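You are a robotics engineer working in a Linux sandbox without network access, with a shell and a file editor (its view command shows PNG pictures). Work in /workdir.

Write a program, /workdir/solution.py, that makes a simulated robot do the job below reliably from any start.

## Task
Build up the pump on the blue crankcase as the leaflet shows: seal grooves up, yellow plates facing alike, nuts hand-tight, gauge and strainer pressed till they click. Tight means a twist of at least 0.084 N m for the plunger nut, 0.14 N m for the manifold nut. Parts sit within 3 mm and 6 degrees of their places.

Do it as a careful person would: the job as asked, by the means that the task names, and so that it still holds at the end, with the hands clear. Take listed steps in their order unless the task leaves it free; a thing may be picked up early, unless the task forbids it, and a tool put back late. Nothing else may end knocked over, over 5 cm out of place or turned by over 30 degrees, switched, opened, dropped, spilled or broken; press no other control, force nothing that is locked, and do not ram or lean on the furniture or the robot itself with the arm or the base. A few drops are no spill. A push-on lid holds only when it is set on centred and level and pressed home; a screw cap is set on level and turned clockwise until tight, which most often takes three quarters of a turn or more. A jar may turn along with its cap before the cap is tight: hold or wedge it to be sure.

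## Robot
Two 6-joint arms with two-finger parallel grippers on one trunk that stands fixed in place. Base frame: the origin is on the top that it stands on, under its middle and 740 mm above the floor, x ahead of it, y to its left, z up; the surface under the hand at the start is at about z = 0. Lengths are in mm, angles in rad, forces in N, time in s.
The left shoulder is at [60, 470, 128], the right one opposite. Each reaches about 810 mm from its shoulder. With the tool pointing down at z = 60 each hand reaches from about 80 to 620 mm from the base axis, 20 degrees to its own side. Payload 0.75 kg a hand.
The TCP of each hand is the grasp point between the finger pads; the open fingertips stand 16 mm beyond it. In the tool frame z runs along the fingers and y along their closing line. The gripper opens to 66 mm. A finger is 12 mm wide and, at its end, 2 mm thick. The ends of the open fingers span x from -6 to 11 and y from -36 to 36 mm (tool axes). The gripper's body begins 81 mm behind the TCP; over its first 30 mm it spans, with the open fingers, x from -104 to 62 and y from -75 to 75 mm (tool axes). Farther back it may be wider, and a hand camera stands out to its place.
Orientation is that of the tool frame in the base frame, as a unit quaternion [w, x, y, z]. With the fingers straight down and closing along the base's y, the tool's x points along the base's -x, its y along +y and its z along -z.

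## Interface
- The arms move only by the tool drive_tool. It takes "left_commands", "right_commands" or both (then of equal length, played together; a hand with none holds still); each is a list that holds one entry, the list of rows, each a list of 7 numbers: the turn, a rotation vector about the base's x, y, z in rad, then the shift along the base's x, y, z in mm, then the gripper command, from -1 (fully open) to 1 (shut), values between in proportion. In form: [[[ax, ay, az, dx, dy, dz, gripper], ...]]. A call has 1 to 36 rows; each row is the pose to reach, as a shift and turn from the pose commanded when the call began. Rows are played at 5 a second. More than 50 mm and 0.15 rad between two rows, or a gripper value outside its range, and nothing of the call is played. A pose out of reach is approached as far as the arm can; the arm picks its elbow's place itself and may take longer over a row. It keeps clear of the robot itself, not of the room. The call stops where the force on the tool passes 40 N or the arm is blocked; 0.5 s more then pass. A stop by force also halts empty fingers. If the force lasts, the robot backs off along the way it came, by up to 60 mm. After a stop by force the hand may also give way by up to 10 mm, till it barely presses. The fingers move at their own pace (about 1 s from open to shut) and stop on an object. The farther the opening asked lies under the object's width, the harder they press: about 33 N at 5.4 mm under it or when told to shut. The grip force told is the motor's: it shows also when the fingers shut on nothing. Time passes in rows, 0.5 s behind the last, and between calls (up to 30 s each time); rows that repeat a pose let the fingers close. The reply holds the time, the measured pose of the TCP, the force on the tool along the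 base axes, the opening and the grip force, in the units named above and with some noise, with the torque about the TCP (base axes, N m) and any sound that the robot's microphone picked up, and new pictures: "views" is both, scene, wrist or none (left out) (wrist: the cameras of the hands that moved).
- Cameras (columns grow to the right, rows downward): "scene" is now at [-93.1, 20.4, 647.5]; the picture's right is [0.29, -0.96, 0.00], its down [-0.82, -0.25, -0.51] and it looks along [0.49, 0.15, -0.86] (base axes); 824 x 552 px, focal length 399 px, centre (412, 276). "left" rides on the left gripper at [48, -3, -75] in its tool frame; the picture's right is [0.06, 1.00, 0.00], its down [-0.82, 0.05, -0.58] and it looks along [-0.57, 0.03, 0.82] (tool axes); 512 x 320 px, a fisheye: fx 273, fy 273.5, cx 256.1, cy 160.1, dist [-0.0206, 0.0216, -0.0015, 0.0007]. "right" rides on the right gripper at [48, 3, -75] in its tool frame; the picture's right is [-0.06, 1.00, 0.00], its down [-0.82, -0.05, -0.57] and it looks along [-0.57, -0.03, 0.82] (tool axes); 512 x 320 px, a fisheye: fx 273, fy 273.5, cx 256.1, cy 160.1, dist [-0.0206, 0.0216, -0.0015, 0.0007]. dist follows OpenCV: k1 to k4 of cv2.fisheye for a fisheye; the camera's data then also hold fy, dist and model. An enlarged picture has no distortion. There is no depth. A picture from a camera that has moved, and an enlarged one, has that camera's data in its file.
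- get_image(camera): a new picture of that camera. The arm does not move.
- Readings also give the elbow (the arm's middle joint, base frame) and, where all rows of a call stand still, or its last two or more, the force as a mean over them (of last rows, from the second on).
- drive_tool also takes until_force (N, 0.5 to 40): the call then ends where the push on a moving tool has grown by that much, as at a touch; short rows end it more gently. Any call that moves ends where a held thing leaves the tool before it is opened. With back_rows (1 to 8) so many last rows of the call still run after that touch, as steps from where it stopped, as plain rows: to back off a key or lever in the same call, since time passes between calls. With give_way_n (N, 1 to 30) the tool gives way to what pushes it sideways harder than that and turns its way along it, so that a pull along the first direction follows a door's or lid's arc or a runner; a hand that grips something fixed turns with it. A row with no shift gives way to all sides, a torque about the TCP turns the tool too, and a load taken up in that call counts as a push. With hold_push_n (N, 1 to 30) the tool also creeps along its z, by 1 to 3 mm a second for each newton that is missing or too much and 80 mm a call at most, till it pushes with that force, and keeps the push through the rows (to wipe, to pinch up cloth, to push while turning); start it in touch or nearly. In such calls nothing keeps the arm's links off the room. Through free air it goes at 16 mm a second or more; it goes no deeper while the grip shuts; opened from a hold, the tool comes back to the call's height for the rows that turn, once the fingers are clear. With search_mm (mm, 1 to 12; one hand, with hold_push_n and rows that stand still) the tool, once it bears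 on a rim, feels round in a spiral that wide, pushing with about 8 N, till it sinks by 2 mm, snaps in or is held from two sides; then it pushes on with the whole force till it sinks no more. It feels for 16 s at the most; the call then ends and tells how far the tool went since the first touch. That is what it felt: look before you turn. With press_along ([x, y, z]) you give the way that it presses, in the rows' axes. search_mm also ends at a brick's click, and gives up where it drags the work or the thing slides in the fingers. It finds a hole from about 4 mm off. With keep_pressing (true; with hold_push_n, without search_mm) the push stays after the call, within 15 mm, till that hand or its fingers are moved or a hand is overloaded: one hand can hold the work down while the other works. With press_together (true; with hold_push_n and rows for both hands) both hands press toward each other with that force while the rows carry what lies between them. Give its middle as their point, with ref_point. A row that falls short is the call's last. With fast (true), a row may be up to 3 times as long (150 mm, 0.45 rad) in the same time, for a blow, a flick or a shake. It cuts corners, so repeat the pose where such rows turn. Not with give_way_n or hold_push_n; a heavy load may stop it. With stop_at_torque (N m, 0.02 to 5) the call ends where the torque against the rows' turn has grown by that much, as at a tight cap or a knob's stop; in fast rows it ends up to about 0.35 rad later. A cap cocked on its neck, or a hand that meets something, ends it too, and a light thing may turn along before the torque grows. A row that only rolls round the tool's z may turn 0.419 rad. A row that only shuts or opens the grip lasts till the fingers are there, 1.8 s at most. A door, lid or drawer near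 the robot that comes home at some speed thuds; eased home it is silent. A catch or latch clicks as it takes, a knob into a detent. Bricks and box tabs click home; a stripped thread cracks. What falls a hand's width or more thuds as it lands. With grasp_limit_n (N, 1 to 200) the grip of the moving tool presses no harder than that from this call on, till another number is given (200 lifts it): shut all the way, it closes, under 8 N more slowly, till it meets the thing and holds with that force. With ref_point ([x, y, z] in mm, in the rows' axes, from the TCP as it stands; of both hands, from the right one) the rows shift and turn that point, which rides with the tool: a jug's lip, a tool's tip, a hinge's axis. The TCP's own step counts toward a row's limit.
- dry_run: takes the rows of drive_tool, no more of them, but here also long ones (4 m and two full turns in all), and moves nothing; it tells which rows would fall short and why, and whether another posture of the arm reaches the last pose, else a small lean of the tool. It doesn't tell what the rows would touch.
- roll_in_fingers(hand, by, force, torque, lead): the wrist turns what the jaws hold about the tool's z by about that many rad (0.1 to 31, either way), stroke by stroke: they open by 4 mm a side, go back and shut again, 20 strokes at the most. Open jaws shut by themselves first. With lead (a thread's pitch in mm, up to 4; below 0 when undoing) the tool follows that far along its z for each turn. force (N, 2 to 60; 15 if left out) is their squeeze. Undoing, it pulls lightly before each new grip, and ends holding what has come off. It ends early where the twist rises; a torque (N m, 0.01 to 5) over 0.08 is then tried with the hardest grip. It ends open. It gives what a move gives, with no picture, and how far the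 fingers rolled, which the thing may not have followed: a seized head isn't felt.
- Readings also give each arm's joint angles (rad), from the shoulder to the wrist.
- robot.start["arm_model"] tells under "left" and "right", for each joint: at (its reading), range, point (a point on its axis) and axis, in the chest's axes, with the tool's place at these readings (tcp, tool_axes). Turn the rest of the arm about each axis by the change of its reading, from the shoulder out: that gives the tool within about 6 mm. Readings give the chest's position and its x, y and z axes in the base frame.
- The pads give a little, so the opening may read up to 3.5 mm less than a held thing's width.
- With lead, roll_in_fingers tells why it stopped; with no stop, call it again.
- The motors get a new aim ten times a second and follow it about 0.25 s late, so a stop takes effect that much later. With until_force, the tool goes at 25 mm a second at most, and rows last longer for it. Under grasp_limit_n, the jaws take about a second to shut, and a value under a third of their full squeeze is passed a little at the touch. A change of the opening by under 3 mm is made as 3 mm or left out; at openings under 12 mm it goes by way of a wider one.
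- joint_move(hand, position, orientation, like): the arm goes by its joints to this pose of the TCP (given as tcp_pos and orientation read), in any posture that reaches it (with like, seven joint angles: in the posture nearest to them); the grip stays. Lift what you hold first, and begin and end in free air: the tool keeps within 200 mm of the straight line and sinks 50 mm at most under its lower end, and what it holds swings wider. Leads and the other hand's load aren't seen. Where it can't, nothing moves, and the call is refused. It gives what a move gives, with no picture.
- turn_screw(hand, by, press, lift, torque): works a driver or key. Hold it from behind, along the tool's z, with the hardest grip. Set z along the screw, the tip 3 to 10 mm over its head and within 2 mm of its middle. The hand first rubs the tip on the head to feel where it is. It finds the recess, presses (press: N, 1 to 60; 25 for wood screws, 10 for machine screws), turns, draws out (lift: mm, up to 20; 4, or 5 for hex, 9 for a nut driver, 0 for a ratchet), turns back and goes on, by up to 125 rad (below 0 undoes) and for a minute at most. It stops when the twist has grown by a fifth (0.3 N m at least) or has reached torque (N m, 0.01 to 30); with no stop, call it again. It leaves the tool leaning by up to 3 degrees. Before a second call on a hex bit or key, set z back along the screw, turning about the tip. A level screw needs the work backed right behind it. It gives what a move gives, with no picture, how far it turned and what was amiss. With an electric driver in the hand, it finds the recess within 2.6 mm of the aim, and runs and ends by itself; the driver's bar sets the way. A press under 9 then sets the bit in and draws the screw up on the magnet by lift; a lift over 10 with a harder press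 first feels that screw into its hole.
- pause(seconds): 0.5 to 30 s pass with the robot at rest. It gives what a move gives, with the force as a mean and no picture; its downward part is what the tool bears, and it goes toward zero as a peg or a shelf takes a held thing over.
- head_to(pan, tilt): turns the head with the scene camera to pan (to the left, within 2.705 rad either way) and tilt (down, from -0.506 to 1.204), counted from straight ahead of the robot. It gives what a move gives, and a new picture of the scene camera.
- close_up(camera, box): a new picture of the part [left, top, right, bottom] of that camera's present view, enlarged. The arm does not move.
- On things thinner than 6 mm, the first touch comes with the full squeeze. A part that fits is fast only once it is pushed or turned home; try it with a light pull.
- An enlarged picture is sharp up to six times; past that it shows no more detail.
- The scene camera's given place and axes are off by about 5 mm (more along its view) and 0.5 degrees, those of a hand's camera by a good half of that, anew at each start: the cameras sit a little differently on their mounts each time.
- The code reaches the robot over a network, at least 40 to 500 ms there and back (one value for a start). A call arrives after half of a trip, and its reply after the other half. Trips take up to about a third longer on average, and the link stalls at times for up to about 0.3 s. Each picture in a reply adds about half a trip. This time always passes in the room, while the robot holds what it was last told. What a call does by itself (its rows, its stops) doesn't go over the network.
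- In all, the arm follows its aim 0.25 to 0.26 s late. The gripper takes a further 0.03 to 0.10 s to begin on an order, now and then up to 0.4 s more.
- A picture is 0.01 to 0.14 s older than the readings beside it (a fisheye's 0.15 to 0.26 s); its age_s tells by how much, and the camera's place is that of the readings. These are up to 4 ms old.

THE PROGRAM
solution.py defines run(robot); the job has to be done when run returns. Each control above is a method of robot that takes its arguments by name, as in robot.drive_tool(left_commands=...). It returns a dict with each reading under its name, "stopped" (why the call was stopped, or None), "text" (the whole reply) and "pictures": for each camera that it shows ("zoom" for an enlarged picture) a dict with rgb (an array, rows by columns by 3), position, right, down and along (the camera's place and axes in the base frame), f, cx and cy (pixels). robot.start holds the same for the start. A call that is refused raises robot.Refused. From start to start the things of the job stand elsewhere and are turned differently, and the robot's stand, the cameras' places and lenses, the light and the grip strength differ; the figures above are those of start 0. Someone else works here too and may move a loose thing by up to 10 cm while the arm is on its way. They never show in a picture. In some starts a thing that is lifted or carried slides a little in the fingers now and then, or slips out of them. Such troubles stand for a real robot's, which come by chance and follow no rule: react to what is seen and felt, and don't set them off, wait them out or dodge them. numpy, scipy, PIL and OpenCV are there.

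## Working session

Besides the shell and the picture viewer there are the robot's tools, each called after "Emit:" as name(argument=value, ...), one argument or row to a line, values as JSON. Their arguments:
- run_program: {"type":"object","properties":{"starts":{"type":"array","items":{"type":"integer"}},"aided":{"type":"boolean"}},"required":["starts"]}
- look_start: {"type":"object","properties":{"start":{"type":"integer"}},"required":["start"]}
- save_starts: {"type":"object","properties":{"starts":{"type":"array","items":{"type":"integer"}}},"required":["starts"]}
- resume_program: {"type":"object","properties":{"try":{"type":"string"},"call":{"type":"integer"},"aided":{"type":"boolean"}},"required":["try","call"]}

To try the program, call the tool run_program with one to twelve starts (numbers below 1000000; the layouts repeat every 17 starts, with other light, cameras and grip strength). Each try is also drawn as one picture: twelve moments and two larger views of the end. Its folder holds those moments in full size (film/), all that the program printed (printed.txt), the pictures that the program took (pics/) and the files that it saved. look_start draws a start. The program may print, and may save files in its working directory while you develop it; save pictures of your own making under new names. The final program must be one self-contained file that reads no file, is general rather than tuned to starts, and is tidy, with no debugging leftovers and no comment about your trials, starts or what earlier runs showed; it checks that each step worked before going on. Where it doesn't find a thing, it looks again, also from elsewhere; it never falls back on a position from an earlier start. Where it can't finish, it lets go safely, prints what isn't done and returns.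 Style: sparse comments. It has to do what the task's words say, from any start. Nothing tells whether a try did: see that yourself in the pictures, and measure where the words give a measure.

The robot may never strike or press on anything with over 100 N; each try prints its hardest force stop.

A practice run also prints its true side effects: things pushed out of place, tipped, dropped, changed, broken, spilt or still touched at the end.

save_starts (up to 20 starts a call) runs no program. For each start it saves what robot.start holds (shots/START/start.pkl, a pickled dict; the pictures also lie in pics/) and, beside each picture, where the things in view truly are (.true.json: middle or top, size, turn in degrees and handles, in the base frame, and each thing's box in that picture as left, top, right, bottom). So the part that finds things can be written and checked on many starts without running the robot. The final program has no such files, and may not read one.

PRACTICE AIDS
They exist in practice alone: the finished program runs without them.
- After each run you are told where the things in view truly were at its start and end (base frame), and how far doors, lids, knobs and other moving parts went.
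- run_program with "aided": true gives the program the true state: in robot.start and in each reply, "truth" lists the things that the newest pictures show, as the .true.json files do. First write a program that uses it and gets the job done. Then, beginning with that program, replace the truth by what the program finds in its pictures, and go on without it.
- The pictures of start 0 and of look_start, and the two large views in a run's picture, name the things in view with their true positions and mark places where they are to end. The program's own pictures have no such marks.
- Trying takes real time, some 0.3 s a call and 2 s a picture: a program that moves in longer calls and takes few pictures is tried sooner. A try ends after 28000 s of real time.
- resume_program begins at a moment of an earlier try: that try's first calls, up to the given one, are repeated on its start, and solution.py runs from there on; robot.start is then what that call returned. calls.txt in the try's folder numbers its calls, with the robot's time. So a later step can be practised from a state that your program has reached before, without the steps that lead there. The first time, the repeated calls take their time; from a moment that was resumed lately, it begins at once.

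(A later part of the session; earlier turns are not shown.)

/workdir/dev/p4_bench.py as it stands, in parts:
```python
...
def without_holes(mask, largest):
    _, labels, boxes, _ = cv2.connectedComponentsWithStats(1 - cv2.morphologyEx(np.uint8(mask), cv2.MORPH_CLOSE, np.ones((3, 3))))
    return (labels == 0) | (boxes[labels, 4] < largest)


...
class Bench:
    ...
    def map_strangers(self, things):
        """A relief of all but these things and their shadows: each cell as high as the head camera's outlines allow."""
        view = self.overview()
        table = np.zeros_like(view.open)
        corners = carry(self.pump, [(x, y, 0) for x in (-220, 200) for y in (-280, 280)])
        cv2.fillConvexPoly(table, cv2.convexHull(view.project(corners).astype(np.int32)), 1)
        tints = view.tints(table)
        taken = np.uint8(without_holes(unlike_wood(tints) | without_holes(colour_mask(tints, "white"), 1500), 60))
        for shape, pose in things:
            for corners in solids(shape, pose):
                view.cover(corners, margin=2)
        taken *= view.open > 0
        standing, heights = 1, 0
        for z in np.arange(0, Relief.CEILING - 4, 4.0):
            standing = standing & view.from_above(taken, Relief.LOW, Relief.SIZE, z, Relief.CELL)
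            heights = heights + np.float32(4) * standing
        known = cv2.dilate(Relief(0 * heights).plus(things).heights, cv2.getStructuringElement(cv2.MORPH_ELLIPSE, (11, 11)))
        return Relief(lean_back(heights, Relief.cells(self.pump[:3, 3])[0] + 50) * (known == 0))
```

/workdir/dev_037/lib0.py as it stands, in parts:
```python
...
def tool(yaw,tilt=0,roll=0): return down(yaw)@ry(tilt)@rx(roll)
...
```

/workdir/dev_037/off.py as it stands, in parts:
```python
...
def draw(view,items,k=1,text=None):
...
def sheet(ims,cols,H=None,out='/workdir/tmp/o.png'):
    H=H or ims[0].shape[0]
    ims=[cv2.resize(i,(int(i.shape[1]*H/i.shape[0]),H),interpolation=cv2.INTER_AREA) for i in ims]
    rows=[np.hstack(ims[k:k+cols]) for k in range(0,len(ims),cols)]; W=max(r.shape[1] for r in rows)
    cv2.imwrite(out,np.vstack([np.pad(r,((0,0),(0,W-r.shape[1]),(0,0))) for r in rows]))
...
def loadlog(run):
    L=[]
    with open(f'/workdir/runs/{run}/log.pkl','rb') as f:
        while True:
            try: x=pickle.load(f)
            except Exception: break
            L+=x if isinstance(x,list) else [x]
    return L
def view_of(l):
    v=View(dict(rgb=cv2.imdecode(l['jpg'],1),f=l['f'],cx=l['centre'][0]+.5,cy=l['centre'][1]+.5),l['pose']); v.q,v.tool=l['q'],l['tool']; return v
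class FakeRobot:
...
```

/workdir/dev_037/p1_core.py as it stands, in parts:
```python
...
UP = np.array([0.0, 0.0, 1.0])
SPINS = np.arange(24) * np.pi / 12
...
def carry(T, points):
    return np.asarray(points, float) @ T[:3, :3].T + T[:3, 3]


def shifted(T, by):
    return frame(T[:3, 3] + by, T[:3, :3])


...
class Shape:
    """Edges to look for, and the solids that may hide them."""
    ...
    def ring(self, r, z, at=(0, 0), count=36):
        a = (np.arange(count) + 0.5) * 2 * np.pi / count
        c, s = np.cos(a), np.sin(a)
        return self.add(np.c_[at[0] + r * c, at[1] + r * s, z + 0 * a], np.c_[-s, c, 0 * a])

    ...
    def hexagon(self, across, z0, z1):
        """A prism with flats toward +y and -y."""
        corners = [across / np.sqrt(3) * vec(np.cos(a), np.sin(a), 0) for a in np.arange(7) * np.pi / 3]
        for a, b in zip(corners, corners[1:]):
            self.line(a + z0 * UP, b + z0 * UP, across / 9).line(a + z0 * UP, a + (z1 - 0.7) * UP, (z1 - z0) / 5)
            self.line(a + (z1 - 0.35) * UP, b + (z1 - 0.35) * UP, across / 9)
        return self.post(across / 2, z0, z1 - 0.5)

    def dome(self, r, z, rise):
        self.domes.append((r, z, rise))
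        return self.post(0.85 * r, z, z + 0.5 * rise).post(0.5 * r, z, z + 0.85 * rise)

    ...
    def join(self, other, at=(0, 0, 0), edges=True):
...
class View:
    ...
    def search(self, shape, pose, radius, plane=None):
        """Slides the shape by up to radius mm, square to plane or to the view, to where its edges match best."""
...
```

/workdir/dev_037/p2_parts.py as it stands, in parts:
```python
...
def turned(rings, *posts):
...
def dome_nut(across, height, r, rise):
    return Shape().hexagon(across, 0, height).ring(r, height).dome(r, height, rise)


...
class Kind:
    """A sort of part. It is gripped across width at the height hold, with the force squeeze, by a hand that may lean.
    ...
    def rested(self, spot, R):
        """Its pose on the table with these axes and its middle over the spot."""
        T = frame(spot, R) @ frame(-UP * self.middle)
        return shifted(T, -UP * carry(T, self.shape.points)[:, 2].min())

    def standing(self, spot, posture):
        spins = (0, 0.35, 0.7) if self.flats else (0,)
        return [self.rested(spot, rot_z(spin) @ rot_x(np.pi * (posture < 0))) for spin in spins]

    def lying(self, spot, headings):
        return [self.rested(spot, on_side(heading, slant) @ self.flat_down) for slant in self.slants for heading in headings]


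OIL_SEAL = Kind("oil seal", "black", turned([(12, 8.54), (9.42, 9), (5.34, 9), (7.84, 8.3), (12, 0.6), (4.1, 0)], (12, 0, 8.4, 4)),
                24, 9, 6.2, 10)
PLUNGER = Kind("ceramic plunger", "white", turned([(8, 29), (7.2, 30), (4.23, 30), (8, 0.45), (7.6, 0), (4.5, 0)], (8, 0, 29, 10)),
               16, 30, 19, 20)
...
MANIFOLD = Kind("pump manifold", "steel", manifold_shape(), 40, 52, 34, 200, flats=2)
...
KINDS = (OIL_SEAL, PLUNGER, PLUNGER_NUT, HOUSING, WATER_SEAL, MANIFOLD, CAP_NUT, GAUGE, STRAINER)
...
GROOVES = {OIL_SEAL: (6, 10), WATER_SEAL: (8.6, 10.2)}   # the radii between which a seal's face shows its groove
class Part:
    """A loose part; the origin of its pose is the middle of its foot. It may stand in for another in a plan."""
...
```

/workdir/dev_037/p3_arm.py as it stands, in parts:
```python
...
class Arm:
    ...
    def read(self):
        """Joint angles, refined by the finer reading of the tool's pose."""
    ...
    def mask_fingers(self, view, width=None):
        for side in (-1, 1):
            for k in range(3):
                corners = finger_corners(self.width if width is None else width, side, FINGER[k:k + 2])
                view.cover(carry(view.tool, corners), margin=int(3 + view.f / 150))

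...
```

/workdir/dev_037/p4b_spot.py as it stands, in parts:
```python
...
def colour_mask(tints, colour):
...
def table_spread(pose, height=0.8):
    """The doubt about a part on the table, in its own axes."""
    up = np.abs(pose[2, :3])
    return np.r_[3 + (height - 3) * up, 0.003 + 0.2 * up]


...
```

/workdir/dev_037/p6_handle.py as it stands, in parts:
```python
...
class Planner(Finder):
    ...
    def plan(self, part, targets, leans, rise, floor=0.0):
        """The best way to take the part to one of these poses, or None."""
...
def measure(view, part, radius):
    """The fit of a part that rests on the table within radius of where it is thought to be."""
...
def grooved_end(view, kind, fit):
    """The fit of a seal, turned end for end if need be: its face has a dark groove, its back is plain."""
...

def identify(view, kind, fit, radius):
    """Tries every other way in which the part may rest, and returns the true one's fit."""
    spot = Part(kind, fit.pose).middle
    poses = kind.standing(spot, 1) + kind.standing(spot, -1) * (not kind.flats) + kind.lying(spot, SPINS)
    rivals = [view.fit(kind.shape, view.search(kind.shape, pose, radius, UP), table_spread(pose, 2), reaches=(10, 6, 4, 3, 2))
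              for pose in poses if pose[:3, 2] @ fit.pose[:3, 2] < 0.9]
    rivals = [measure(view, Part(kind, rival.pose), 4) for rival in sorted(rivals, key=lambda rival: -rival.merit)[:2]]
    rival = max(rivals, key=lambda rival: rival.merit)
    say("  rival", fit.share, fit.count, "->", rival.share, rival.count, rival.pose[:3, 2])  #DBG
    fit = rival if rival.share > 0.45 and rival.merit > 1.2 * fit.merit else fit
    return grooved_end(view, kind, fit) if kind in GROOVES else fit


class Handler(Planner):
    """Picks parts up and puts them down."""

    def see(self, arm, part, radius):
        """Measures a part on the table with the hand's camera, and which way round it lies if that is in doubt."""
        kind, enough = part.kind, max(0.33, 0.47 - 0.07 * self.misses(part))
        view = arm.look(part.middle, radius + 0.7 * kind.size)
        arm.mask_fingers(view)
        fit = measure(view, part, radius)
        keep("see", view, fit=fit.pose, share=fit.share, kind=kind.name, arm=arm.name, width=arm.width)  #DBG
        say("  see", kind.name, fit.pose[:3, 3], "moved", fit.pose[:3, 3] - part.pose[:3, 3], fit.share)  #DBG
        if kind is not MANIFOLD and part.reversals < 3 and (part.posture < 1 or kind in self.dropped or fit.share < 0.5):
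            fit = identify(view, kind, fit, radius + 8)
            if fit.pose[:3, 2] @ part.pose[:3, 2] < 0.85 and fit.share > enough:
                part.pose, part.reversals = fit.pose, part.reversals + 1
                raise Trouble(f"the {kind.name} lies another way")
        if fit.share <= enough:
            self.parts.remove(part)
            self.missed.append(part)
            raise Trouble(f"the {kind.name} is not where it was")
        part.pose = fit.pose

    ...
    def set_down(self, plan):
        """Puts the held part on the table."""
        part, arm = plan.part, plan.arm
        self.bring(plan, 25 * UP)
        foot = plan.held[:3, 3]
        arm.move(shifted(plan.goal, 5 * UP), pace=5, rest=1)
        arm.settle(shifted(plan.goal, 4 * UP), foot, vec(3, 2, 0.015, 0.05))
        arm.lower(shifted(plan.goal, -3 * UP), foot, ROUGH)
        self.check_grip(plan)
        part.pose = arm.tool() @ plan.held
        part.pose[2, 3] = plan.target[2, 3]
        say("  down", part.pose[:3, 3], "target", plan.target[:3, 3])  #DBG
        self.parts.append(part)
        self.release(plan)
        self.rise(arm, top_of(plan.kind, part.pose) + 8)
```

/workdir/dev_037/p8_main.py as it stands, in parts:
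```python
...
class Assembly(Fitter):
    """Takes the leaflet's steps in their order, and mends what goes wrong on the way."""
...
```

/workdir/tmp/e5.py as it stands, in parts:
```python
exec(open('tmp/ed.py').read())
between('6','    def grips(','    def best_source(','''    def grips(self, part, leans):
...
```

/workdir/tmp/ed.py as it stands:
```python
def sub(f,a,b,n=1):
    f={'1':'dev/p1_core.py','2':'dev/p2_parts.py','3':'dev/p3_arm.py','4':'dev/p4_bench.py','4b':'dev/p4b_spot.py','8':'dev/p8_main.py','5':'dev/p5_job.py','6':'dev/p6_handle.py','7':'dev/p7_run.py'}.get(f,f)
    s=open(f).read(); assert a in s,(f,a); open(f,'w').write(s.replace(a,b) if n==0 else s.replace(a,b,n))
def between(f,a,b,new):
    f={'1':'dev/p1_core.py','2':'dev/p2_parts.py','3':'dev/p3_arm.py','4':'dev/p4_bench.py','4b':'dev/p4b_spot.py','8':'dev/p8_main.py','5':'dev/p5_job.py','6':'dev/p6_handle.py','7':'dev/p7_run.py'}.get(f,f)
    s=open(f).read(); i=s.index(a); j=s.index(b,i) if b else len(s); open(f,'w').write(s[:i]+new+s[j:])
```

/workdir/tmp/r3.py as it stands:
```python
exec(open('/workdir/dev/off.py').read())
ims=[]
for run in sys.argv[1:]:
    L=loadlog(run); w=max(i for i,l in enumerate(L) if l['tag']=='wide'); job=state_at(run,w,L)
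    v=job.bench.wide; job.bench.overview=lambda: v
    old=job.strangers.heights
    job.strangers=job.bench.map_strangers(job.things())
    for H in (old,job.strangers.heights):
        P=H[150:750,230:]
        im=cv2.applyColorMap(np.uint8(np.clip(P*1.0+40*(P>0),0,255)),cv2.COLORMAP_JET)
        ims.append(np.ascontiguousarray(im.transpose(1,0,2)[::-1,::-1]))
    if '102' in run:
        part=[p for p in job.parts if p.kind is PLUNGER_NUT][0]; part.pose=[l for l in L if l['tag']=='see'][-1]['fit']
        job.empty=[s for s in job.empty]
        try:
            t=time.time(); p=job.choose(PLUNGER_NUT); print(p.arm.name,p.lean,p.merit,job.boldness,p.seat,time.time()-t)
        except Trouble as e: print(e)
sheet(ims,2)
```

View /workdir/tmp/o.png

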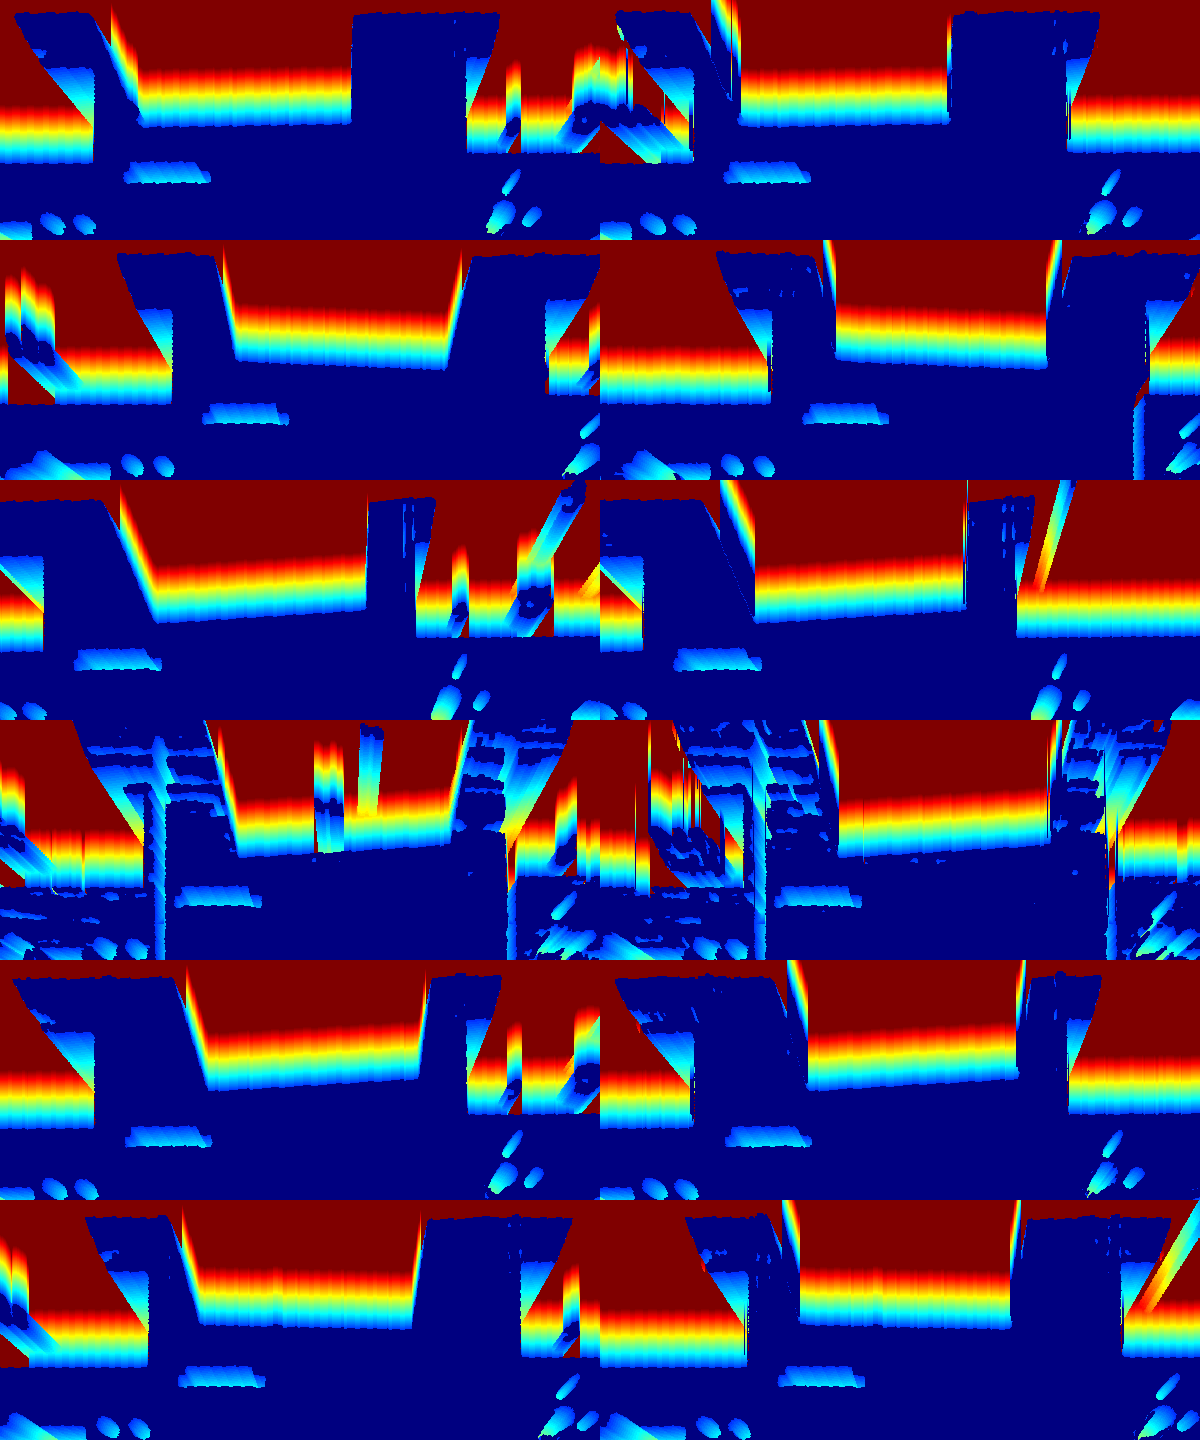

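```bash
cd /workdir && python - <<'E'
exec(open('tmp/ed.py').read())
sub('4','without_holes(colour_mask(tints, "white"), 1500)','without_holes(colour_mask(tints, "steel"), 1500)')
E
OMP_NUM_THREADS=1 python tmp/r3.py 037_start102 037_start110; cp tmp/o.png tmp/o2.png
awk '/DONE pump manifold/{f=1} f' runs/037_start103/say.txt | grep -v "settled\|lower\|feel\|stroke\|STOPPED\|TEXT" | cut -c1-190 | head -150
```

```text
left 0.2 -0.14159265358979578 7 None 4.363097429275513
DONE pump manifold 0 high 0.142 t 2108.7 [wall 1782 cpu 158]
PLAN manifold nut [ 262.1  -106.88    9.71] -> -76.0 right lean 0 merit 13.5 bold 0 t 2108.7 [wall 1784 cpu 158]
      #152 see
  see manifold nut [ 260.41 -105.99   -1.84] moved [-1.7   0.89 -1.9 ] 0.656
      #153 see
  see manifold nut [ 259.58 -106.09   -0.  ] moved [-0.82 -0.11  1.83] 0.717
  shut 18.0 30.2 [-0.46 -0.07 -0.74] 2130.7
      #154 held
  held [ 4.69 -0.01 20.29] change [-1.16 -0.01 -0.16 -0.03  1.01  0.12] 0.706 18.0
      #155 pump
  pump [-0.35  0.15 -0.1   0.11  0.24 -0.  ] 0.957 138.817
  peck (0, 0, 0) -1.126 18.0 2148.8
  first turn 3.142 at -1.397 pull 0.423 18.7 [-4.3, -9.7, -17.0]
  range -4.273 1.127 left 6.903
      #156 seated
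  seated [-0.23  0.15  7.03] 0.758 86.407
      #157 seated
  seated [-0.12  0.34  4.73] 0.756 84.644
      #158 seated
  seated [-0.24  0.24  2.33] 0.707 79.886
      #159 seated
  seated [0.05 0.15 1.16] 0.739 85.703
DONE manifold nut -76.0 high 1.158 t 2380.2 [wall 2038 cpu 172]
PLAN manifold nut [ 224.67 -292.3     9.73] -> [165.   0.   0.] right lean 0 merit 17.6 bold 0 t 2380.2 [wall 2041 cpu 174]
      #160 see
  see manifold nut [ 222.53 -291.34   -0.02] moved [-2.13  0.96 -0.1 ] 0.684
      #161 see
  see manifold nut [ 222.07 -291.19    0.08] moved [-0.47  0.15  0.11] 0.756
  shut 18.3 29.7 [ 0.21 -0.37  0.47] 2404.0
      #162 held
  held [ 3.87  0.   19.35] change [-0.76 -0.   -0.35  0.05  0.2  -0.05] 0.671 18.3
  down [164.73   0.53   0.  ] target [165.   0.   0.]
PLAN manifold nut [164.82   0.46   9.65] -> 76.0 left lean 0 merit 16.6 bold 0 t 2423.4 [wall 2082 cpu 181]
      #163 see
  see manifold nut [167.15  -0.42   0.77] moved [ 2.42 -0.95  0.77] 0.677
      #164 see
  see manifold nut [167.16  -0.23   0.2 ] moved [ 0.01  0.19 -0.57] 0.765
  shut 18.0 29.9 [ 0.08  0.14 -0.08] 2460.3
TROUBLE the left arm was stopped in row 7 (left hand): the held thing left the tool; the commanded pose is now the measured one 2465.9 [wall 2117 cpu 190]
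      #166 wide
SEARCH [163.74  -5.     0.  ] [('manifold nut', 104.0, 2.0, 0, np.float64(0.72))] lacking 0 2478.5
PLAN manifold nut [104.13   2.46   9.8 ] -> [169.83   8.36  10.97] left lean 1.57 merit 17.592 bold 0 t 2478.5 [wall 2131 cpu 194]
      #167 see
  see manifold nut [94.76  0.36  9.4 ] moved [-0.24  0.99 -0.11] 0.562
  rival 0.562 54.489 -> 0.346 40.432 [-0.36  0.93  0.08]
      #168 see
  see manifold nut [94.87  0.68  8.94] moved [ 0.11  0.32 -0.46] 0.507
  rival 0.507 49.206 -> 0.38 44.516 [ 0.32 -0.95 -0.  ]
  shut 20.9 29.8 [-0.08 -0.63  1.2 ] 2514.1
      #169 held
  held [15.05 -0.21  9.37] change [ 2.86  0.17 -1.54  0.07  1.86  0.01] 0.402 20.9
  down [170.28   6.68  10.97] target [169.83   8.36  10.97]
PLAN manifold nut [165.47  -1.68  11.  ] -> [165.   0.   0.] right lean -0.64 merit 11.466 bold 0 t 2537.8 [wall 2187 cpu 211]
      #170 see
  see manifold nut [166.73   7.91  11.22] moved [-3.55  1.23  0.25] 0.716
  rival 0.716 80.931 -> 0.779 60.019 [0.49 0.87 0.01]
      #171 see
  see manifold nut [166.44   8.3   11.28] moved [-0.28  0.39  0.06] 0.661
  rival 0.661 78.69 -> 0.888 63.076 [0.49 0.87 0.  ]
TROUBLE the manifold nut lies another way 2569.3 [wall 2220 cpu 223]
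PLAN manifold nut [164.5    4.9   11.29] -> [169.82  -8.36  10.97] left lean -1.57 merit 16.992 bold 0 t 2575.7 [wall 2225 cpu 224]
      #172 see
  see manifold nut [163.67  -5.16  10.04] moved [ 3.93 -1.67 -1.25] 0.395
  rival 0.395 37.482 -> 0.523 49.177 [-0.5  -0.87 -0.01]
TROUBLE the manifold nut lies another way 2597.9 [wall 2248 cpu 233]
PLAN manifold nut [165.43  -2.12   9.8 ] -> [165.   0.   0.] right lean -0.7 merit 8.479 bold 0 t 2608.8 [wall 2254 cpu 235]
      #173 see
  see manifold nut [166.69   7.89  11.4 ] moved [-3.56  1.66  1.47] 0.706
  rival 0.706 79.776 -> 0.768 60.697 [0.49 0.87 0.01]
      #174 see
  see manifold nut [166.48   8.29  11.16] moved [-0.22  0.4  -0.24] 0.662
  rival 0.662 78.779 -> 0.792 59.379 [ 0.49  0.87 -0.  ]
TROUBLE the manifold nut lies another way 2640.7 [wall 2288 cpu 252]
PLAN manifold nut [164.66   5.12  11.12] -> [169.83   8.36  10.97] left lean 1.57 merit 14.496 bold 0 t 2651.9 [wall 2295 cpu 253]
      #175 see
  see manifold nut [163.39  -5.96  10.89] moved [ 3.5  -2.69 -0.24] 0.398
TROUBLE the manifold nut is not where it was 2674.6 [wall 2309 cpu 256]
      #177 wide
SEARCH [165.25  10.95   0.  ] [('manifold nut', 166.0, -3.0, 0, np.float64(0.66))] lacking 0 2690.1
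PLAN manifold nut [165.57  -3.33   9.7 ] -> [165.   0.   0.] right lean -0.64 merit 10.414 bold 0 t 2690.1 [wall 2325 cpu 260]
      #178 see
  see manifold nut [166.22   8.07  11.32] moved [-4.15  3.04  1.94] 0.714
  rival 0.714 82.093 -> 0.783 60.32 [0.49 0.87 0.  ]
      #179 see
  see manifold nut [166.14   8.56  11.5 ] moved [-0.08  0.49  0.17] 0.667
  rival 0.667 79.318 -> 0.879 62.409 [ 0.49  0.87 -0.  ]
TROUBLE the manifold nut lies another way 2715.0 [wall 2351 cpu 274]
PLAN manifold nut [164.26   5.22  11.49] -> [169.82  -8.36  10.97] left lean -1.57 merit 15.823 bold 0 t 2724.3 [wall 2356 cpu 276]
      #180 see
  see manifold nut [157.65  -8.     6.  ] moved [-1.85 -4.83 -5.51] 0.33
  rival 0.33 38.925 -> 0.546 51.836 [-0.5  -0.87 -0.02]
TROUBLE the manifold nut lies another way 2746.0 [wall 2373 cpu 285]
PLAN manifold nut [165.51  -2.29   9.51] -> [165.   0.   0.] right lean -0.7 merit 7.295 bold 0 t 2757.5 [wall 2379 cpu 287]
      #181 see
  see manifold nut [166.8    8.01  11.29] moved [-3.54  1.95  1.59] 0.709
  rival 0.709 80.061 -> 0.782 61.751 [0.49 0.87 0.01]
      #182 see
  see manifold nut [166.4    7.93  11.34] moved [-0.4  -0.08  0.06] 0.664
  rival 0.664 78.957 -> 0.818 59.713 [ 0.49  0.87 -0.  ]
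TROUBLE the manifold nut lies another way 2789.6 [wall 2409 cpu 301]
PLAN manifold nut [164.52   4.65  11.32] -> [169.83   8.36  10.97] left lean 1.57 merit 13.321 bold 0 t 2797.8 [wall 2415 cpu 302]
      #183 see
  see manifold nut [163.58  -5.85  10.33] moved [ 3.82 -2.1  -1.  ] 0.385
TROUBLE the manifold nut is not where it was 2820.5 [wall 2429 cpu 305]
      #197 wide
SEARCH [165.3   10.35   0.  ] [('manifold nut', 166.0, -3.0, 0, np.float64(0.58))] lacking 0 2927.0
PLAN manifold nut [165.52  -3.27  10.17] -> [165.   0.   0.] right lean -0.64 merit 8.535 bold 0 t 2927.0 [wall 2528 cpu 352]
      #198 see
  see manifold nut [166.66   8.17  11.16] moved [-3.46  2.95  1.25] 0.721
  rival 0.721 82.909 -> 0.762 58.669 [0.49 0.87 0.01]
      #199 see
  see manifold nut [166.2    8.43  11.58] moved [-0.46  0.26  0.42] 0.651
  rival 0.651 77.522 -> 0.878 61.429 [ 0.49  0.87 -0.  ]
TROUBLE the manifold nut lies another way 2949.8 [wall 2546 cpu 363]
PLAN manifold nut [164.21   4.94  11.61] -> [169.82  -8.36  10.97] left lean -1.57 merit 14.227 bold 0 t 2957.4 [wall 2551 cpu 364]
      #200 see
  see manifold nut [157.85  -8.3    5.88] moved [-1.59 -4.85 -5.73] 0.326
  rival 0.326 38.507 -> 0.539 52.297 [-0.5  -0.87 -0.01]
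TROUBLE the manifold nut lies another way 2981.0 [wall 2569 cpu 371]
PLAN manifold nut [165.65  -2.54   9.63] -> [165.   0.   0.] right lean -0.7 merit 5.555 bold 0 t 2990.5 [wall 2575 cpu 373]
      #201 see
  see manifold nut [166.72   7.99  11.48] moved [-3.74  2.16  1.73] 0.694
  rival 0.694 78.427 -> 0.782 61.793 [0.49 0.87 0.01]
      #202 see
  see manifold nut [166.76   8.18  11.56] moved [0.04 0.19 0.08] 0.66
  rival 0.66 78.567 -> 0.782 58.667 [0.49 0.87 0.  ]
TROUBLE the manifold nut lies another way 3022.8 [wall 2602 cpu 386]
PLAN manifold nut [164.93   4.98  11.51] -> [169.83   8.36  10.97] left lean 1.57 merit 11.732 bold 0 t 3031.2 [wall 2607 cpu 388]
      #203 see
  see manifold nut [163.52  -5.98  10.24] moved [ 3.35 -2.56 -1.27] 0.398
      #204 see
  see manifold nut [163.38  -5.95   9.96] moved [-0.14  0.03 -0.29] 0.448
  shut 20.9 30.0 [ 0.69 -1.52 -0.06] 3064.1
      #205 held
  held [15.92 -0.22 10.06] change [ 3.02  0.2  -2.27  0.04  0.94 -0.04] 0.385 20.9
  down [170.22   7.38  10.97] target [169.83   8.36  10.97]
PLAN manifold nut [165.4   -0.98  10.97] -> [165.   0.   0.] right lean -0.64 merit 1.729 bold 0 t 3089.1 [wall 2646 cpu 394]
      #206 see
  see manifold nut [166.12   7.55  11.41] moved [-4.1   0.17  0.44] 0.628
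      #207 see
  see manifold nut [165.82   7.45  11.37] moved [-0.3  -0.09 -0.04] 0.66
  shut 20.9 30.0 [-0.77  1.11  0.23] 3122.7
  tight route 3.719 25
      #208 held
  held [-1.65  0.09 19.92] change [-0.41  0.09  1.56 -0.05  1.03  0.08] 0.605 20.9
  down [164.16   1.06   0.  ] target [165.   0.   0.]
PLAN manifold nut [164.16   1.02   9.65] -> 76.0 left lean 0 merit 11.827 bold 0 t 3168.7 [wall 2689 cpu 406]
      #209 see
  see manifold nut [169.97  -1.53   6.42] moved [ 5.81 -2.59  6.42] 0.597
      #210 see
```

View /workdir/tmp/o2.png

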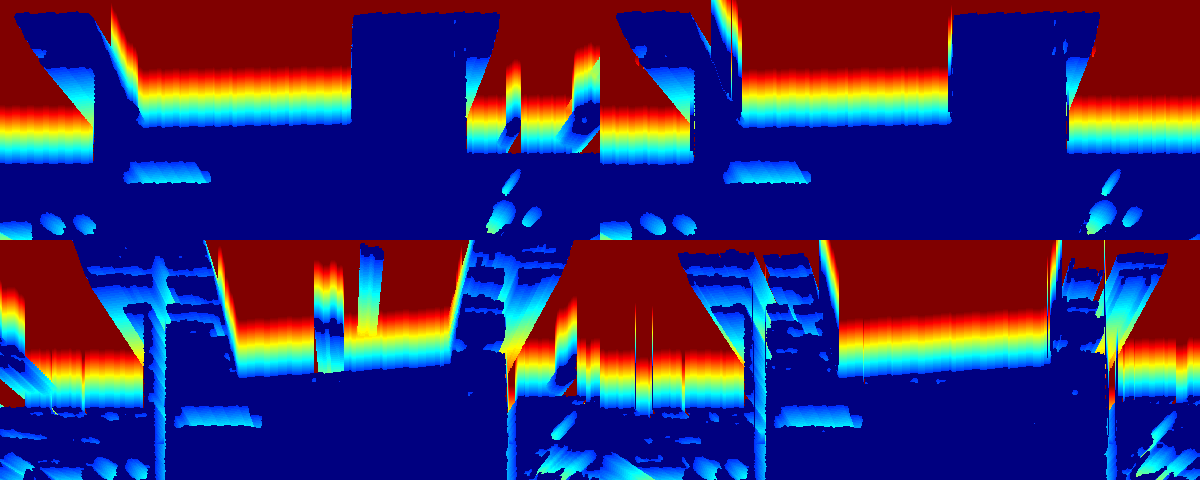

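```bash
cd /workdir && cat tmp/v.py tmp/d.py; python tmp/v.py 4 380 037_start103:167,168,170,171,172,204,209,210
```

```text
# usage: v.py cols height run:idx,idx,... [run:tag=see/kind=strainer/max]
exec(open('/workdir/dev/off.py').read())
cols,H=int(sys.argv[1]),int(sys.argv[2]); ims=[]
K={k.name:k for k in KINDS}
for a in sys.argv[3:]:
    run,sel=a.split(':'); L=loadlog(run)
    if '=' in sel:
        c=dict(x.split('=') for x in sel.split('/')); n=int(c.pop('n',99)); sk=int(c.pop('skip',0))
        idx=[i for i,l in enumerate(L) if all(v in str(l.get(k)) for k,v in c.items())][sk:sk+n]
    else: idx=[int(x) for x in sel.split(',')]
    for i in idx:
        l=L[i]; v=view_of(l); items=[]
        if 'kind' in l and not os.environ.get('RAW'): items=[(K[l['kind']].shape,l['fit'],(0,0,255))]
        if l['tag']=='pump':
            sh=crankcase_shape()
            for s in l['filled']: sh.join(SEATS[s].kind.shape,(0,SEATS[s].y,SEATS[s].z),edges=s==15)
            items=[(sh,l['fit'],(0,0,255))]
        if l['tag']=='note': items=[(K[n].shape,p,(0,0,255)) for n,p,m in l['parts']]
        ims.append(draw(v,items,1,'%s #%d %s %.2f'%(run[4:].replace('start','s'),i,l['tag'],l.get('share',0))))
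sheet(ims,cols,H)
exec(open('/workdir/dev/off.py').read())
S=pickle.load(open('tmp/sees.pkl','rb')); K={k.name:k for k in KINDS}; job=Assembly(FakeRobot(2))
tl=lambda p: round(np.degrees(np.arccos(np.clip(p[2,2],-1,1))))
msgs=[]
def say(*a): msgs.append(' '.join('%.2f'%x if isinstance(x,float) else str(x) for x in a))
for n in map(int,sys.argv[1:]):
    l=S[n]; kind=K[l['kind']]; v=view_of(l); job.arms[0].mask_fingers(v,l['width']); msgs.clear(); t0=time.time()
    part=Part(kind,l['fit']); fit=measure(v,part,10); f=identify(v,kind,fit,25); t=l['truth'] and l['truth']['tilt']
    print(n,l['kind'][:9],'true',t,'was',tl(fit.pose),'now',tl(f.pose),'z %.1f'%carry(f.pose,kind.shape.points)[:,2].min(),'SWITCH' if f.pose[:3,2]@fit.pose[:3,2]<.85 else '', 'WRONG' if t is not None and abs(t-tl(f.pose))>40 else '',msgs[0][7:],'%.1fs'%(time.time()-t0),flush=True)
```

View /workdir/tmp/o.png

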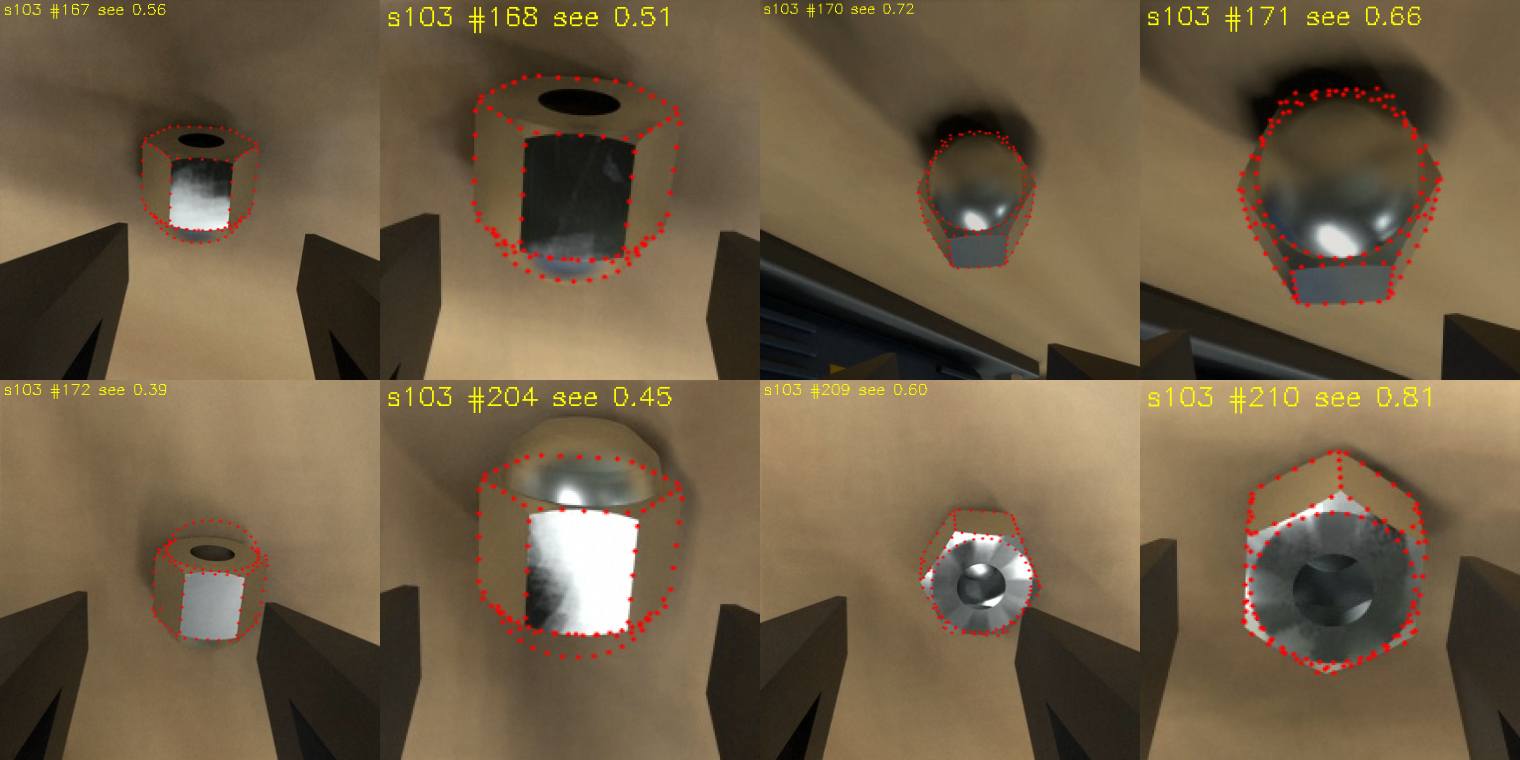

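```bash
cd /workdir && awk '/INJECTED/{f=1} f' runs/036_start47/say.txt | grep -v "settled\|lower\|feel\|stroke\|STOPPED\|TEXT" | cut -c1-170 | head -60; grep -h "shades" runs/03[67]_start*/say.txt | python -c "
import sys,re
r=[]
for l in sys.stdin:
    v=[float(x) for x in re.findall(r'[\d.]+',l)]; r.append(round(max(v)/min(v),2))
print(sorted(r))"
```

```text
INJECTED drop at [255.64  66.98 172.67]
TROUBLE the left arm was stopped: the held thing left the tool 157.8 [wall 170 cpu 23]
      #43 wide
SEARCH [254.67  67.18   0.  ] [('oil seal', 474.0, 314.0, 1, np.float64(0.98)), ('oil seal', 406.0, 105.0, 1, np.float64(0.97)), ('oil seal', -9.0, 84.0, 1, np.float64(0.
PLAN oil seal [-8.64 83.64  4.48] -> 42.0 left lean -0.4 merit 6.954 bold 0 t 247.7 [wall 285 cpu 52]
      #44 see
  see oil seal [-9.24 79.94  0.05] moved [-0.6  -3.7   0.07] 0.463
  rival 0.463 47.716 -> 0.838 40.224 [ 0. -0. -1.]
  shades [37. 44. 45. 45. 45. 46. 46. 46. 46.]
TROUBLE the oil seal lies another way 263.8 [wall 298 cpu 55]
PLAN oil seal [-9.26 79.95  4.59] -> [162.75 -86.1   11.95] left lean -2.24 merit 6.062 bold 0 t 269.4 [wall 308 cpu 60]
      #45 see
  see oil seal [-10.77  80.65   8.38] moved [-1.5  0.7 -0.7] 0.784
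  rival 0.784 47.807 -> 0.705 91.713 [-0.48  0.88 -0.  ]
  shades [87. 87. 87. 87. 87. 87. 87. 87. 87.]
TROUBLE the oil seal lies another way 290.1 [wall 325 cpu 65]
TROUBLE no oil seal can be gripped 297.3 [wall 345 cpu 71]
TROUBLE no oil seal can be gripped 297.3 [wall 356 cpu 78]
RESULT oil seal FAILED 174 ['the held thing left the tool', 'he oil seal lies another way', 'he oil seal lies another way', 'no oil seal can be gripped', 'no oil seal can
PLAN ceramic plunger [206.17 313.43  15.01] -> 42.0 left lean 0 merit 16.2 bold 0 t 297.3 [wall 358 cpu 78]
PLAN ceramic plunger [206.17 313.43  15.01] -> 42.0 left lean 0 merit 16.2 bold 0 t 297.3 [wall 359 cpu 79]
      #46 see
  see ceramic plunger [200.79 313.08  -0.17] moved [-5.38 -0.35 -0.18] 0.859
      #47 see
  see ceramic plunger [201.09 312.66  -0.72] moved [ 0.3  -0.43 -0.55] 0.782
  shut 15.0 17.9 [-0.39  3.32 -1.04] 336.8
INJECTED drop at [269.44 129.42 198.38]
TROUBLE the left arm was stopped: the held thing left the tool 347.8 [wall 397 cpu 82]
      #51 wide
SEARCH [268.93 129.72   0.  ] [('ceramic plunger', 73.0, 59.0, 1, np.float64(0.84)), ('ceramic plunger', 472.0, 267.0, 1, np.float64(0.83)), ('ceramic plunger', 138.0, 38
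TROUBLE no ceramic plunger can be gripped 357.3 [wall 413 cpu 87]
TROUBLE no ceramic plunger can be gripped 357.3 [wall 413 cpu 87]
RESULT ceramic plunger FAILED 60 ['the held thing left the tool', 'ramic plunger can be gripped', 'ramic plunger can be gripped']
PLAN plunger nut [347.5  199.69   6.38] -> 42.0 left lean 0 merit 16.0 bold 0 t 357.3 [wall 414 cpu 88]
PLAN plunger nut [347.5  199.69   6.38] -> 42.0 left lean 0 merit 16.0 bold 0 t 357.3 [wall 414 cpu 89]
      #52 see
  see plunger nut [341.57 201.2   -1.1 ] moved [-5.93  1.51 -1.18] 0.728
      #53 see
  see plunger nut [343.41 200.47  -1.86] moved [ 1.84 -0.73 -0.77] 0.761
  shut 12.3 23.9 [-0.05 -1.26  0.21] 383.0
INJECTED drop at [333.21 164.79 189.11]
TROUBLE the left arm was stopped: the held thing left the tool 390.6 [wall 435 cpu 94]
      #55 wide
SEARCH [332.96 164.86   0.  ] [('plunger nut', 371.0, -13.0, 1, np.float64(0.92)), ('plunger nut', 342.0, 190.0, 1, np.float64(0.87)), ('plunger nut', 468.0, 83.0, 1, np.
PLAN plunger nut [342.11 190.08   6.34] -> 42.0 left lean 0 merit 15.8 bold 0 t 399.0 [wall 446 cpu 98]
      #56 see
  see plunger nut [338.18 190.96   0.07] moved [-3.93  0.89  0.03] 0.775
  rival 0.775 94.521 -> 0.525 54.08 [-0.92 -0.34 -0.19]
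      #57 see
  see plunger nut [337.94 191.05   0.32] moved [-0.24  0.09  0.25] 0.828
  rival 0.828 99.391 -> 0.648 65.489 [ 0.15 -0.97 -0.2 ]
  shut 12.3 23.5 [ 0.46  0.83 -0.05] 428.5
      #58 held
  held [ 4.15 -0.09 18.43] change [-0.25 -0.09  0.06 -0.1   0.91  0.17] 0.928 12.3
RESULT plunger nut brought 80 ['the held thing left the tool']
      #59 held
  held [ 4.12 -0.12 18.7 ] change [ 0.04 -0.03 -0.27  0.03  0.44 -0.03] 0.898 12.3
  down [339.24 190.86   0.32] target [337.94 191.05   0.32]
PLAN seal housing [ 311.06 -139.88    5.94] -> 42.0 right lean 0.4 merit 11.401 bold 0 t 456.1 [wall 500 cpu 110]
PLAN seal housing [ 311.06 -139.88    5.94] -> 42.0 right lean 0.4 merit 11.401 bold 0 t 456.1 [wall 501 cpu 111]
[1.0, 1.0, 1.04, 1.05, 1.08, 1.1, 1.24, 1.3, 1.32, 1.41, 1.45, 1.48, 1.54, 1.57, 1.6, 1.6, 1.62, 1.68, 1.68, 1.7, 1.73, 1.76, 1.88, 1.9, 1.9, 1.93, 1.95, 2.0, 2.05, 2.08, 2.08, 2.09, 2.1, 2.12, 2.19, 2.27, 2.44, 2.6]
```

```bash
cd /workdir && python tmp/v.py 4 380 036_start47:44,45; cp tmp/o.png tmp/o2.png; python - <<'E'
exec(open('/workdir/dev/off.py').read())
S=pickle.load(open('tmp/sees.pkl','rb')); print(len(S), S[0].keys()); import collections
print(collections.Counter((l['kind'],l['truth'] and round(l['truth']['tilt']/45)) for l in S))
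E
ls tmp/*.py | tr '\n' ' '; grep -l "sees.pkl" tmp/*.py
```

```text
936 dict_keys(['tag', 'jpg', 'f', 'centre', 'pose', 'q', 'tool', 'fit', 'share', 'kind', 'arm', 'width', 'run', 'i', 'truth'])
Counter({('manifold nut', None): 105, ('plunger nut', None): 84, ('gauge', None): 80, ('seal housing', None): 78, ('strainer', None): 78, ('ceramic plunger', None): 77, ('oil seal', None): 76, ('water seal', None): 69, ('seal housing', 0): 69, ('water seal', 0): 52, ('plunger nut', 0): 46, ('oil seal', 0): 44, ('ceramic plunger', 0): 36, ('water seal', 4): 13, ('water seal', 2): 8, ('ceramic plunger', 2): 6, ('plunger nut', 2): 5, ('seal housing', 2): 4, ('manifold nut', 0): 4, ('seal housing', 4): 2})
tmp/a.py tmp/a1.py tmp/a4.py tmp/a5.py tmp/b.py tmp/ba1.py tmp/ba2.py tmp/ba3.py tmp/ba4.py tmp/ba5.py tmp/c.py tmp/c1.py tmp/c2.py tmp/d.py tmp/d1.py tmp/d2.py tmp/dbg_now.py tmp/e.py tmp/e1.py tmp/e2.py tmp/e3.py tmp/e4.py tmp/e5.py tmp/ed.py tmp/f1.py tmp/f2.py tmp/f3.py tmp/feel.py tmp/g.py tmp/g1.py tmp/h.py tmp/h1.py tmp/i.py tmp/j.py tmp/j2.py tmp/k.py tmp/k2.py tmp/kin1.py tmp/l.py tmp/m.py tmp/mk.py tmp/mont.py tmp/plot.py tmp/r.py tmp/r2.py tmp/r3.py tmp/r4.py tmp/rz.py tmp/sum.py tmp/t1.py tmp/t10.py tmp/t2.py tmp/t3.py tmp/t4.py tmp/t5.py tmp/t6.py tmp/t7.py tmp/t8.py tmp/t9.py tmp/v.py tmp/w.py tmp/w1.py tmp/w2.py tmp/x7.py tmp/c.py
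tmp/d.py
tmp/e.py
tmp/h.py
tmp/l.py
```

View /workdir/tmp/o2.png

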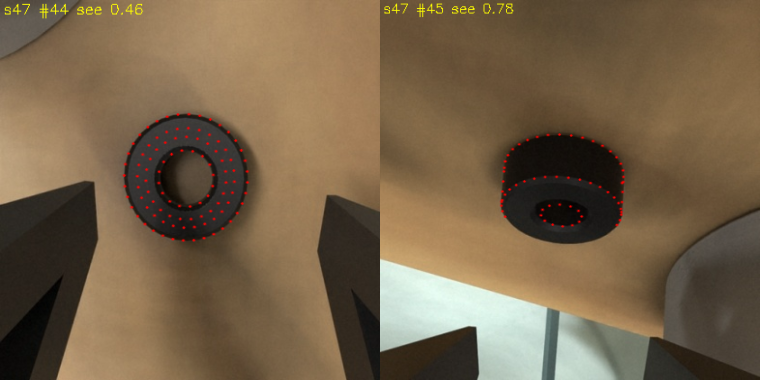

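```bash
cd /workdir && python - <<'E'
exec(open('tmp/ed.py').read())
sub('2','''    return Shape().hexagon(across, 0, height).ring(r, height).dome(r, height, rise)''',
'''    return Shape().hexagon(across, 0, height).ring(r, height).dome(r, height, rise).ring(3.95, 0, count=24)''')
sub('2','''        return shifted(T, -UP * carry(T, self.shape.points)[:, 2].min())''',
'''        return shifted(T, -UP * carry(T, np.vstack([self.shape.points, UP * self.height]))[:, 2].min())''')
sub('2','''OIL_SEAL = Kind("oil seal", "black", turned([(12, 8.54), (9.42, 9), (5.34, 9), (7.84, 8.3), (12, 0.6), (4.1, 0)], (12, 0, 8.4, 4)),
                24, 9, 6.2, 10)''','''OIL_SEAL = Kind("oil seal", "black",
                turned([(12, 8.54), (9.42, 9), (5.34, 9), (7.84, 8.3), (12, 0.6), (11.6, 0), (5.2, 0), (4.1, 0)], (12, 0, 8.4, 4)),
                24, 9, 6.2, 10)''')
between('6','def identify','class Handler','''def identify(view, part, fit, radius):
    """Tries every other way in which the part may rest, and returns the true one's fit. Each change of mind takes more."""
    kind, spot = part.kind, Part(part.kind, fit.pose).middle
    poses = kind.standing(spot, 1) + kind.standing(spot, -1) + kind.lying(spot, SPINS)
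    rivals = [view.fit(kind.shape, view.search(kind.shape, pose, radius, UP), table_spread(pose, 2), reaches=(10, 6, 4, 3, 2))
              for pose in poses if pose[:3, 2] @ fit.pose[:3, 2] < 0.9]
    rivals = [measure(view, Part(kind, rival.pose), 4) for rival in sorted(rivals, key=lambda rival: -rival.merit)[:2]]
    rival = max(rivals, key=lambda rival: rival.merit)
    say("  rival", fit.share, fit.count, "->", rival.share, rival.count, rival.pose[:3, 2])  #DBG
    if rival.share > 0.45 and rival.count > 25 and rival.merit > 1.2 * 1.35 ** part.reversals * fit.merit:
        fit = rival
    return grooved_end(view, kind, fit) if kind in GROOVES and part.reversals < 3 else fit


''')
sub('6','''        if kind is not MANIFOLD and part.reversals < 3 and (part.posture < 1 or kind in self.dropped or fit.share < 0.5):
            fit = identify(view, kind, fit, radius + 8)''','''        if kind is not MANIFOLD and (part.posture < 1 or kind in self.dropped or fit.share < 0.5):
            fit = identify(view, part, fit, radius + 8)''')
sub('6','''        if fit.share <= enough:
''','''        if fit.share <= enough or fit.count < 15:
''')
sub('6','''        part.pose = arm.tool() @ plan.held
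''','''        part.pose, part.reversals = arm.tool() @ plan.held, min(1, part.reversals)
''')
E
cat > tmp/d3.py <<'E'
exec(open('/workdir/dev/off.py').read())
K={k.name:k for k in KINDS}; job=Assembly(FakeRobot(2))
tl=lambda p: round(np.degrees(np.arccos(np.clip(p[2,2],-1,1))))
msgs=[]
def say(*a): msgs.append(' '.join('%.2f'%x if isinstance(x,float) else str(x) for x in a))
ims=[]
for a in sys.argv[1:]:
  run,idx=a.split(':'); L=loadlog(run)
  for n in (map(int,idx.split(',')) if idx[0].isdigit() else [i for i,l in enumerate(L) if l['tag']=='see' and idx in l['kind']]):
    l=L[n]; kind=K[l['kind']]; v=view_of(l); job.arms[0].mask_fingers(v,l['width']); msgs.clear(); t0=time.time()
    part=Part(kind,l['fit']); fit=measure(v,part,10); f=identify(v,part,fit,25)
    print(run,n,l['kind'][:9],'was',tl(fit.pose),'now',tl(f.pose),'z %.1f'%carry(f.pose,np.vstack([kind.shape.points,UP*kind.height]))[:,2].min(),'SWITCH' if f.pose[:3,2]@fit.pose[:3,2]<.85 else '',msgs[0][7:],'%.1fs'%(time.time()-t0),flush=True)
    ims.append(draw(v,[(kind.shape,f.pose,(0,0,255))],1,'%s %d %d'%(run[-3:],n,tl(f.pose))))
sheet(ims,6,250)
E
OMP_NUM_THREADS=1 python tmp/d3.py 036_start47:44,45 037_start103:163,164,167,168,170,171,172,174,175,179,180,203,204,206,207,209,210
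```

```text
036_start47 44 oil seal was 0 now 0 z -0.1   0.46 47.36 -> 0.67 64.91 [ 0.  0. -1.] 2.5s
036_start47 45 oil seal was 180 now 90 z -3.3 SWITCH  0.58 64.29 -> 0.69 87.00 [ 0.48 -0.88  0.  ] 3.3s
037_start103 163 manifold  was 0 now 0 z 1.0   0.67 79.86 -> 0.52 50.10 [ 0.  0. -1.] 3.8s
037_start103 164 manifold  was 0 now 0 z 0.5   0.74 85.28 -> 0.56 52.62 [-0.  0. -1.] 3.7s
037_start103 167 manifold  was 91 now 91 z 1.7   0.59 71.53 -> 0.41 52.70 [-0.32  0.95 -0.  ] 3.8s
037_start103 168 manifold  was 91 now 91 z 0.9   0.53 64.12 -> 0.42 53.59 [-0.32  0.95 -0.01] 3.9s
037_start103 170 manifold  was 90 now 90 z 1.8   0.68 77.15 -> 0.58 58.63 [0.49 0.87 0.01] 3.6s
037_start103 171 manifold  was 90 now 90 z 1.7   0.64 75.71 -> 0.65 61.89 [ 0.49  0.87 -0.  ] 3.6s
037_start103 172 manifold  was 88 now 91 z 1.6 SWITCH  0.39 36.68 -> 0.54 63.12 [-0.49 -0.87 -0.01] 3.7s
037_start103 174 manifold  was 90 now 90 z 2.0   0.66 78.56 -> 0.59 58.76 [ 0.49  0.87 -0.  ] 3.7s
037_start103 175 manifold  was 72 now 72 z -2.9   0.46 56.50 -> 0.50 47.86 [-0.5  -0.87  0.03] 3.8s
037_start103 179 manifold  was 90 now 90 z 1.9   0.66 78.87 -> 0.65 61.28 [ 0.49  0.87 -0.  ] 3.6s
037_start103 180 manifold  was 110 now 92 z 2.5 SWITCH  0.38 45.06 -> 0.55 64.98 [-0.49 -0.87 -0.03] 3.7s
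037_start103 203 manifold  was 73 now 73 z -4.5   0.51 63.50 -> 0.50 47.98 [-0.5  -0.87  0.02] 3.6s
037_start103 204 manifold  was 72 now 89 z 0.9 SWITCH  0.39 47.55 -> 0.53 50.59 [-0.5  -0.87  0.02] 3.7s
037_start103 206 manifold  was 89 now 90 z 1.8 SWITCH  0.61 68.59 -> 0.71 72.08 [ 0.5   0.87 -0.  ] 3.7s
037_start103 207 manifold  was 89 now 91 z 1.8 SWITCH  0.65 77.50 -> 0.77 72.02 [ 0.5   0.87 -0.01] 3.7s
037_start103 209 manifold  was 0 now 0 z 6.6   0.57 63.63 -> 0.55 50.77 [-0. -0. -1.] 3.6s
037_start103 210 manifold  was 0 now 0 z 7.0   0.80 93.70 -> 0.65 64.12 [-0.  0. -1.] 2.6s
```

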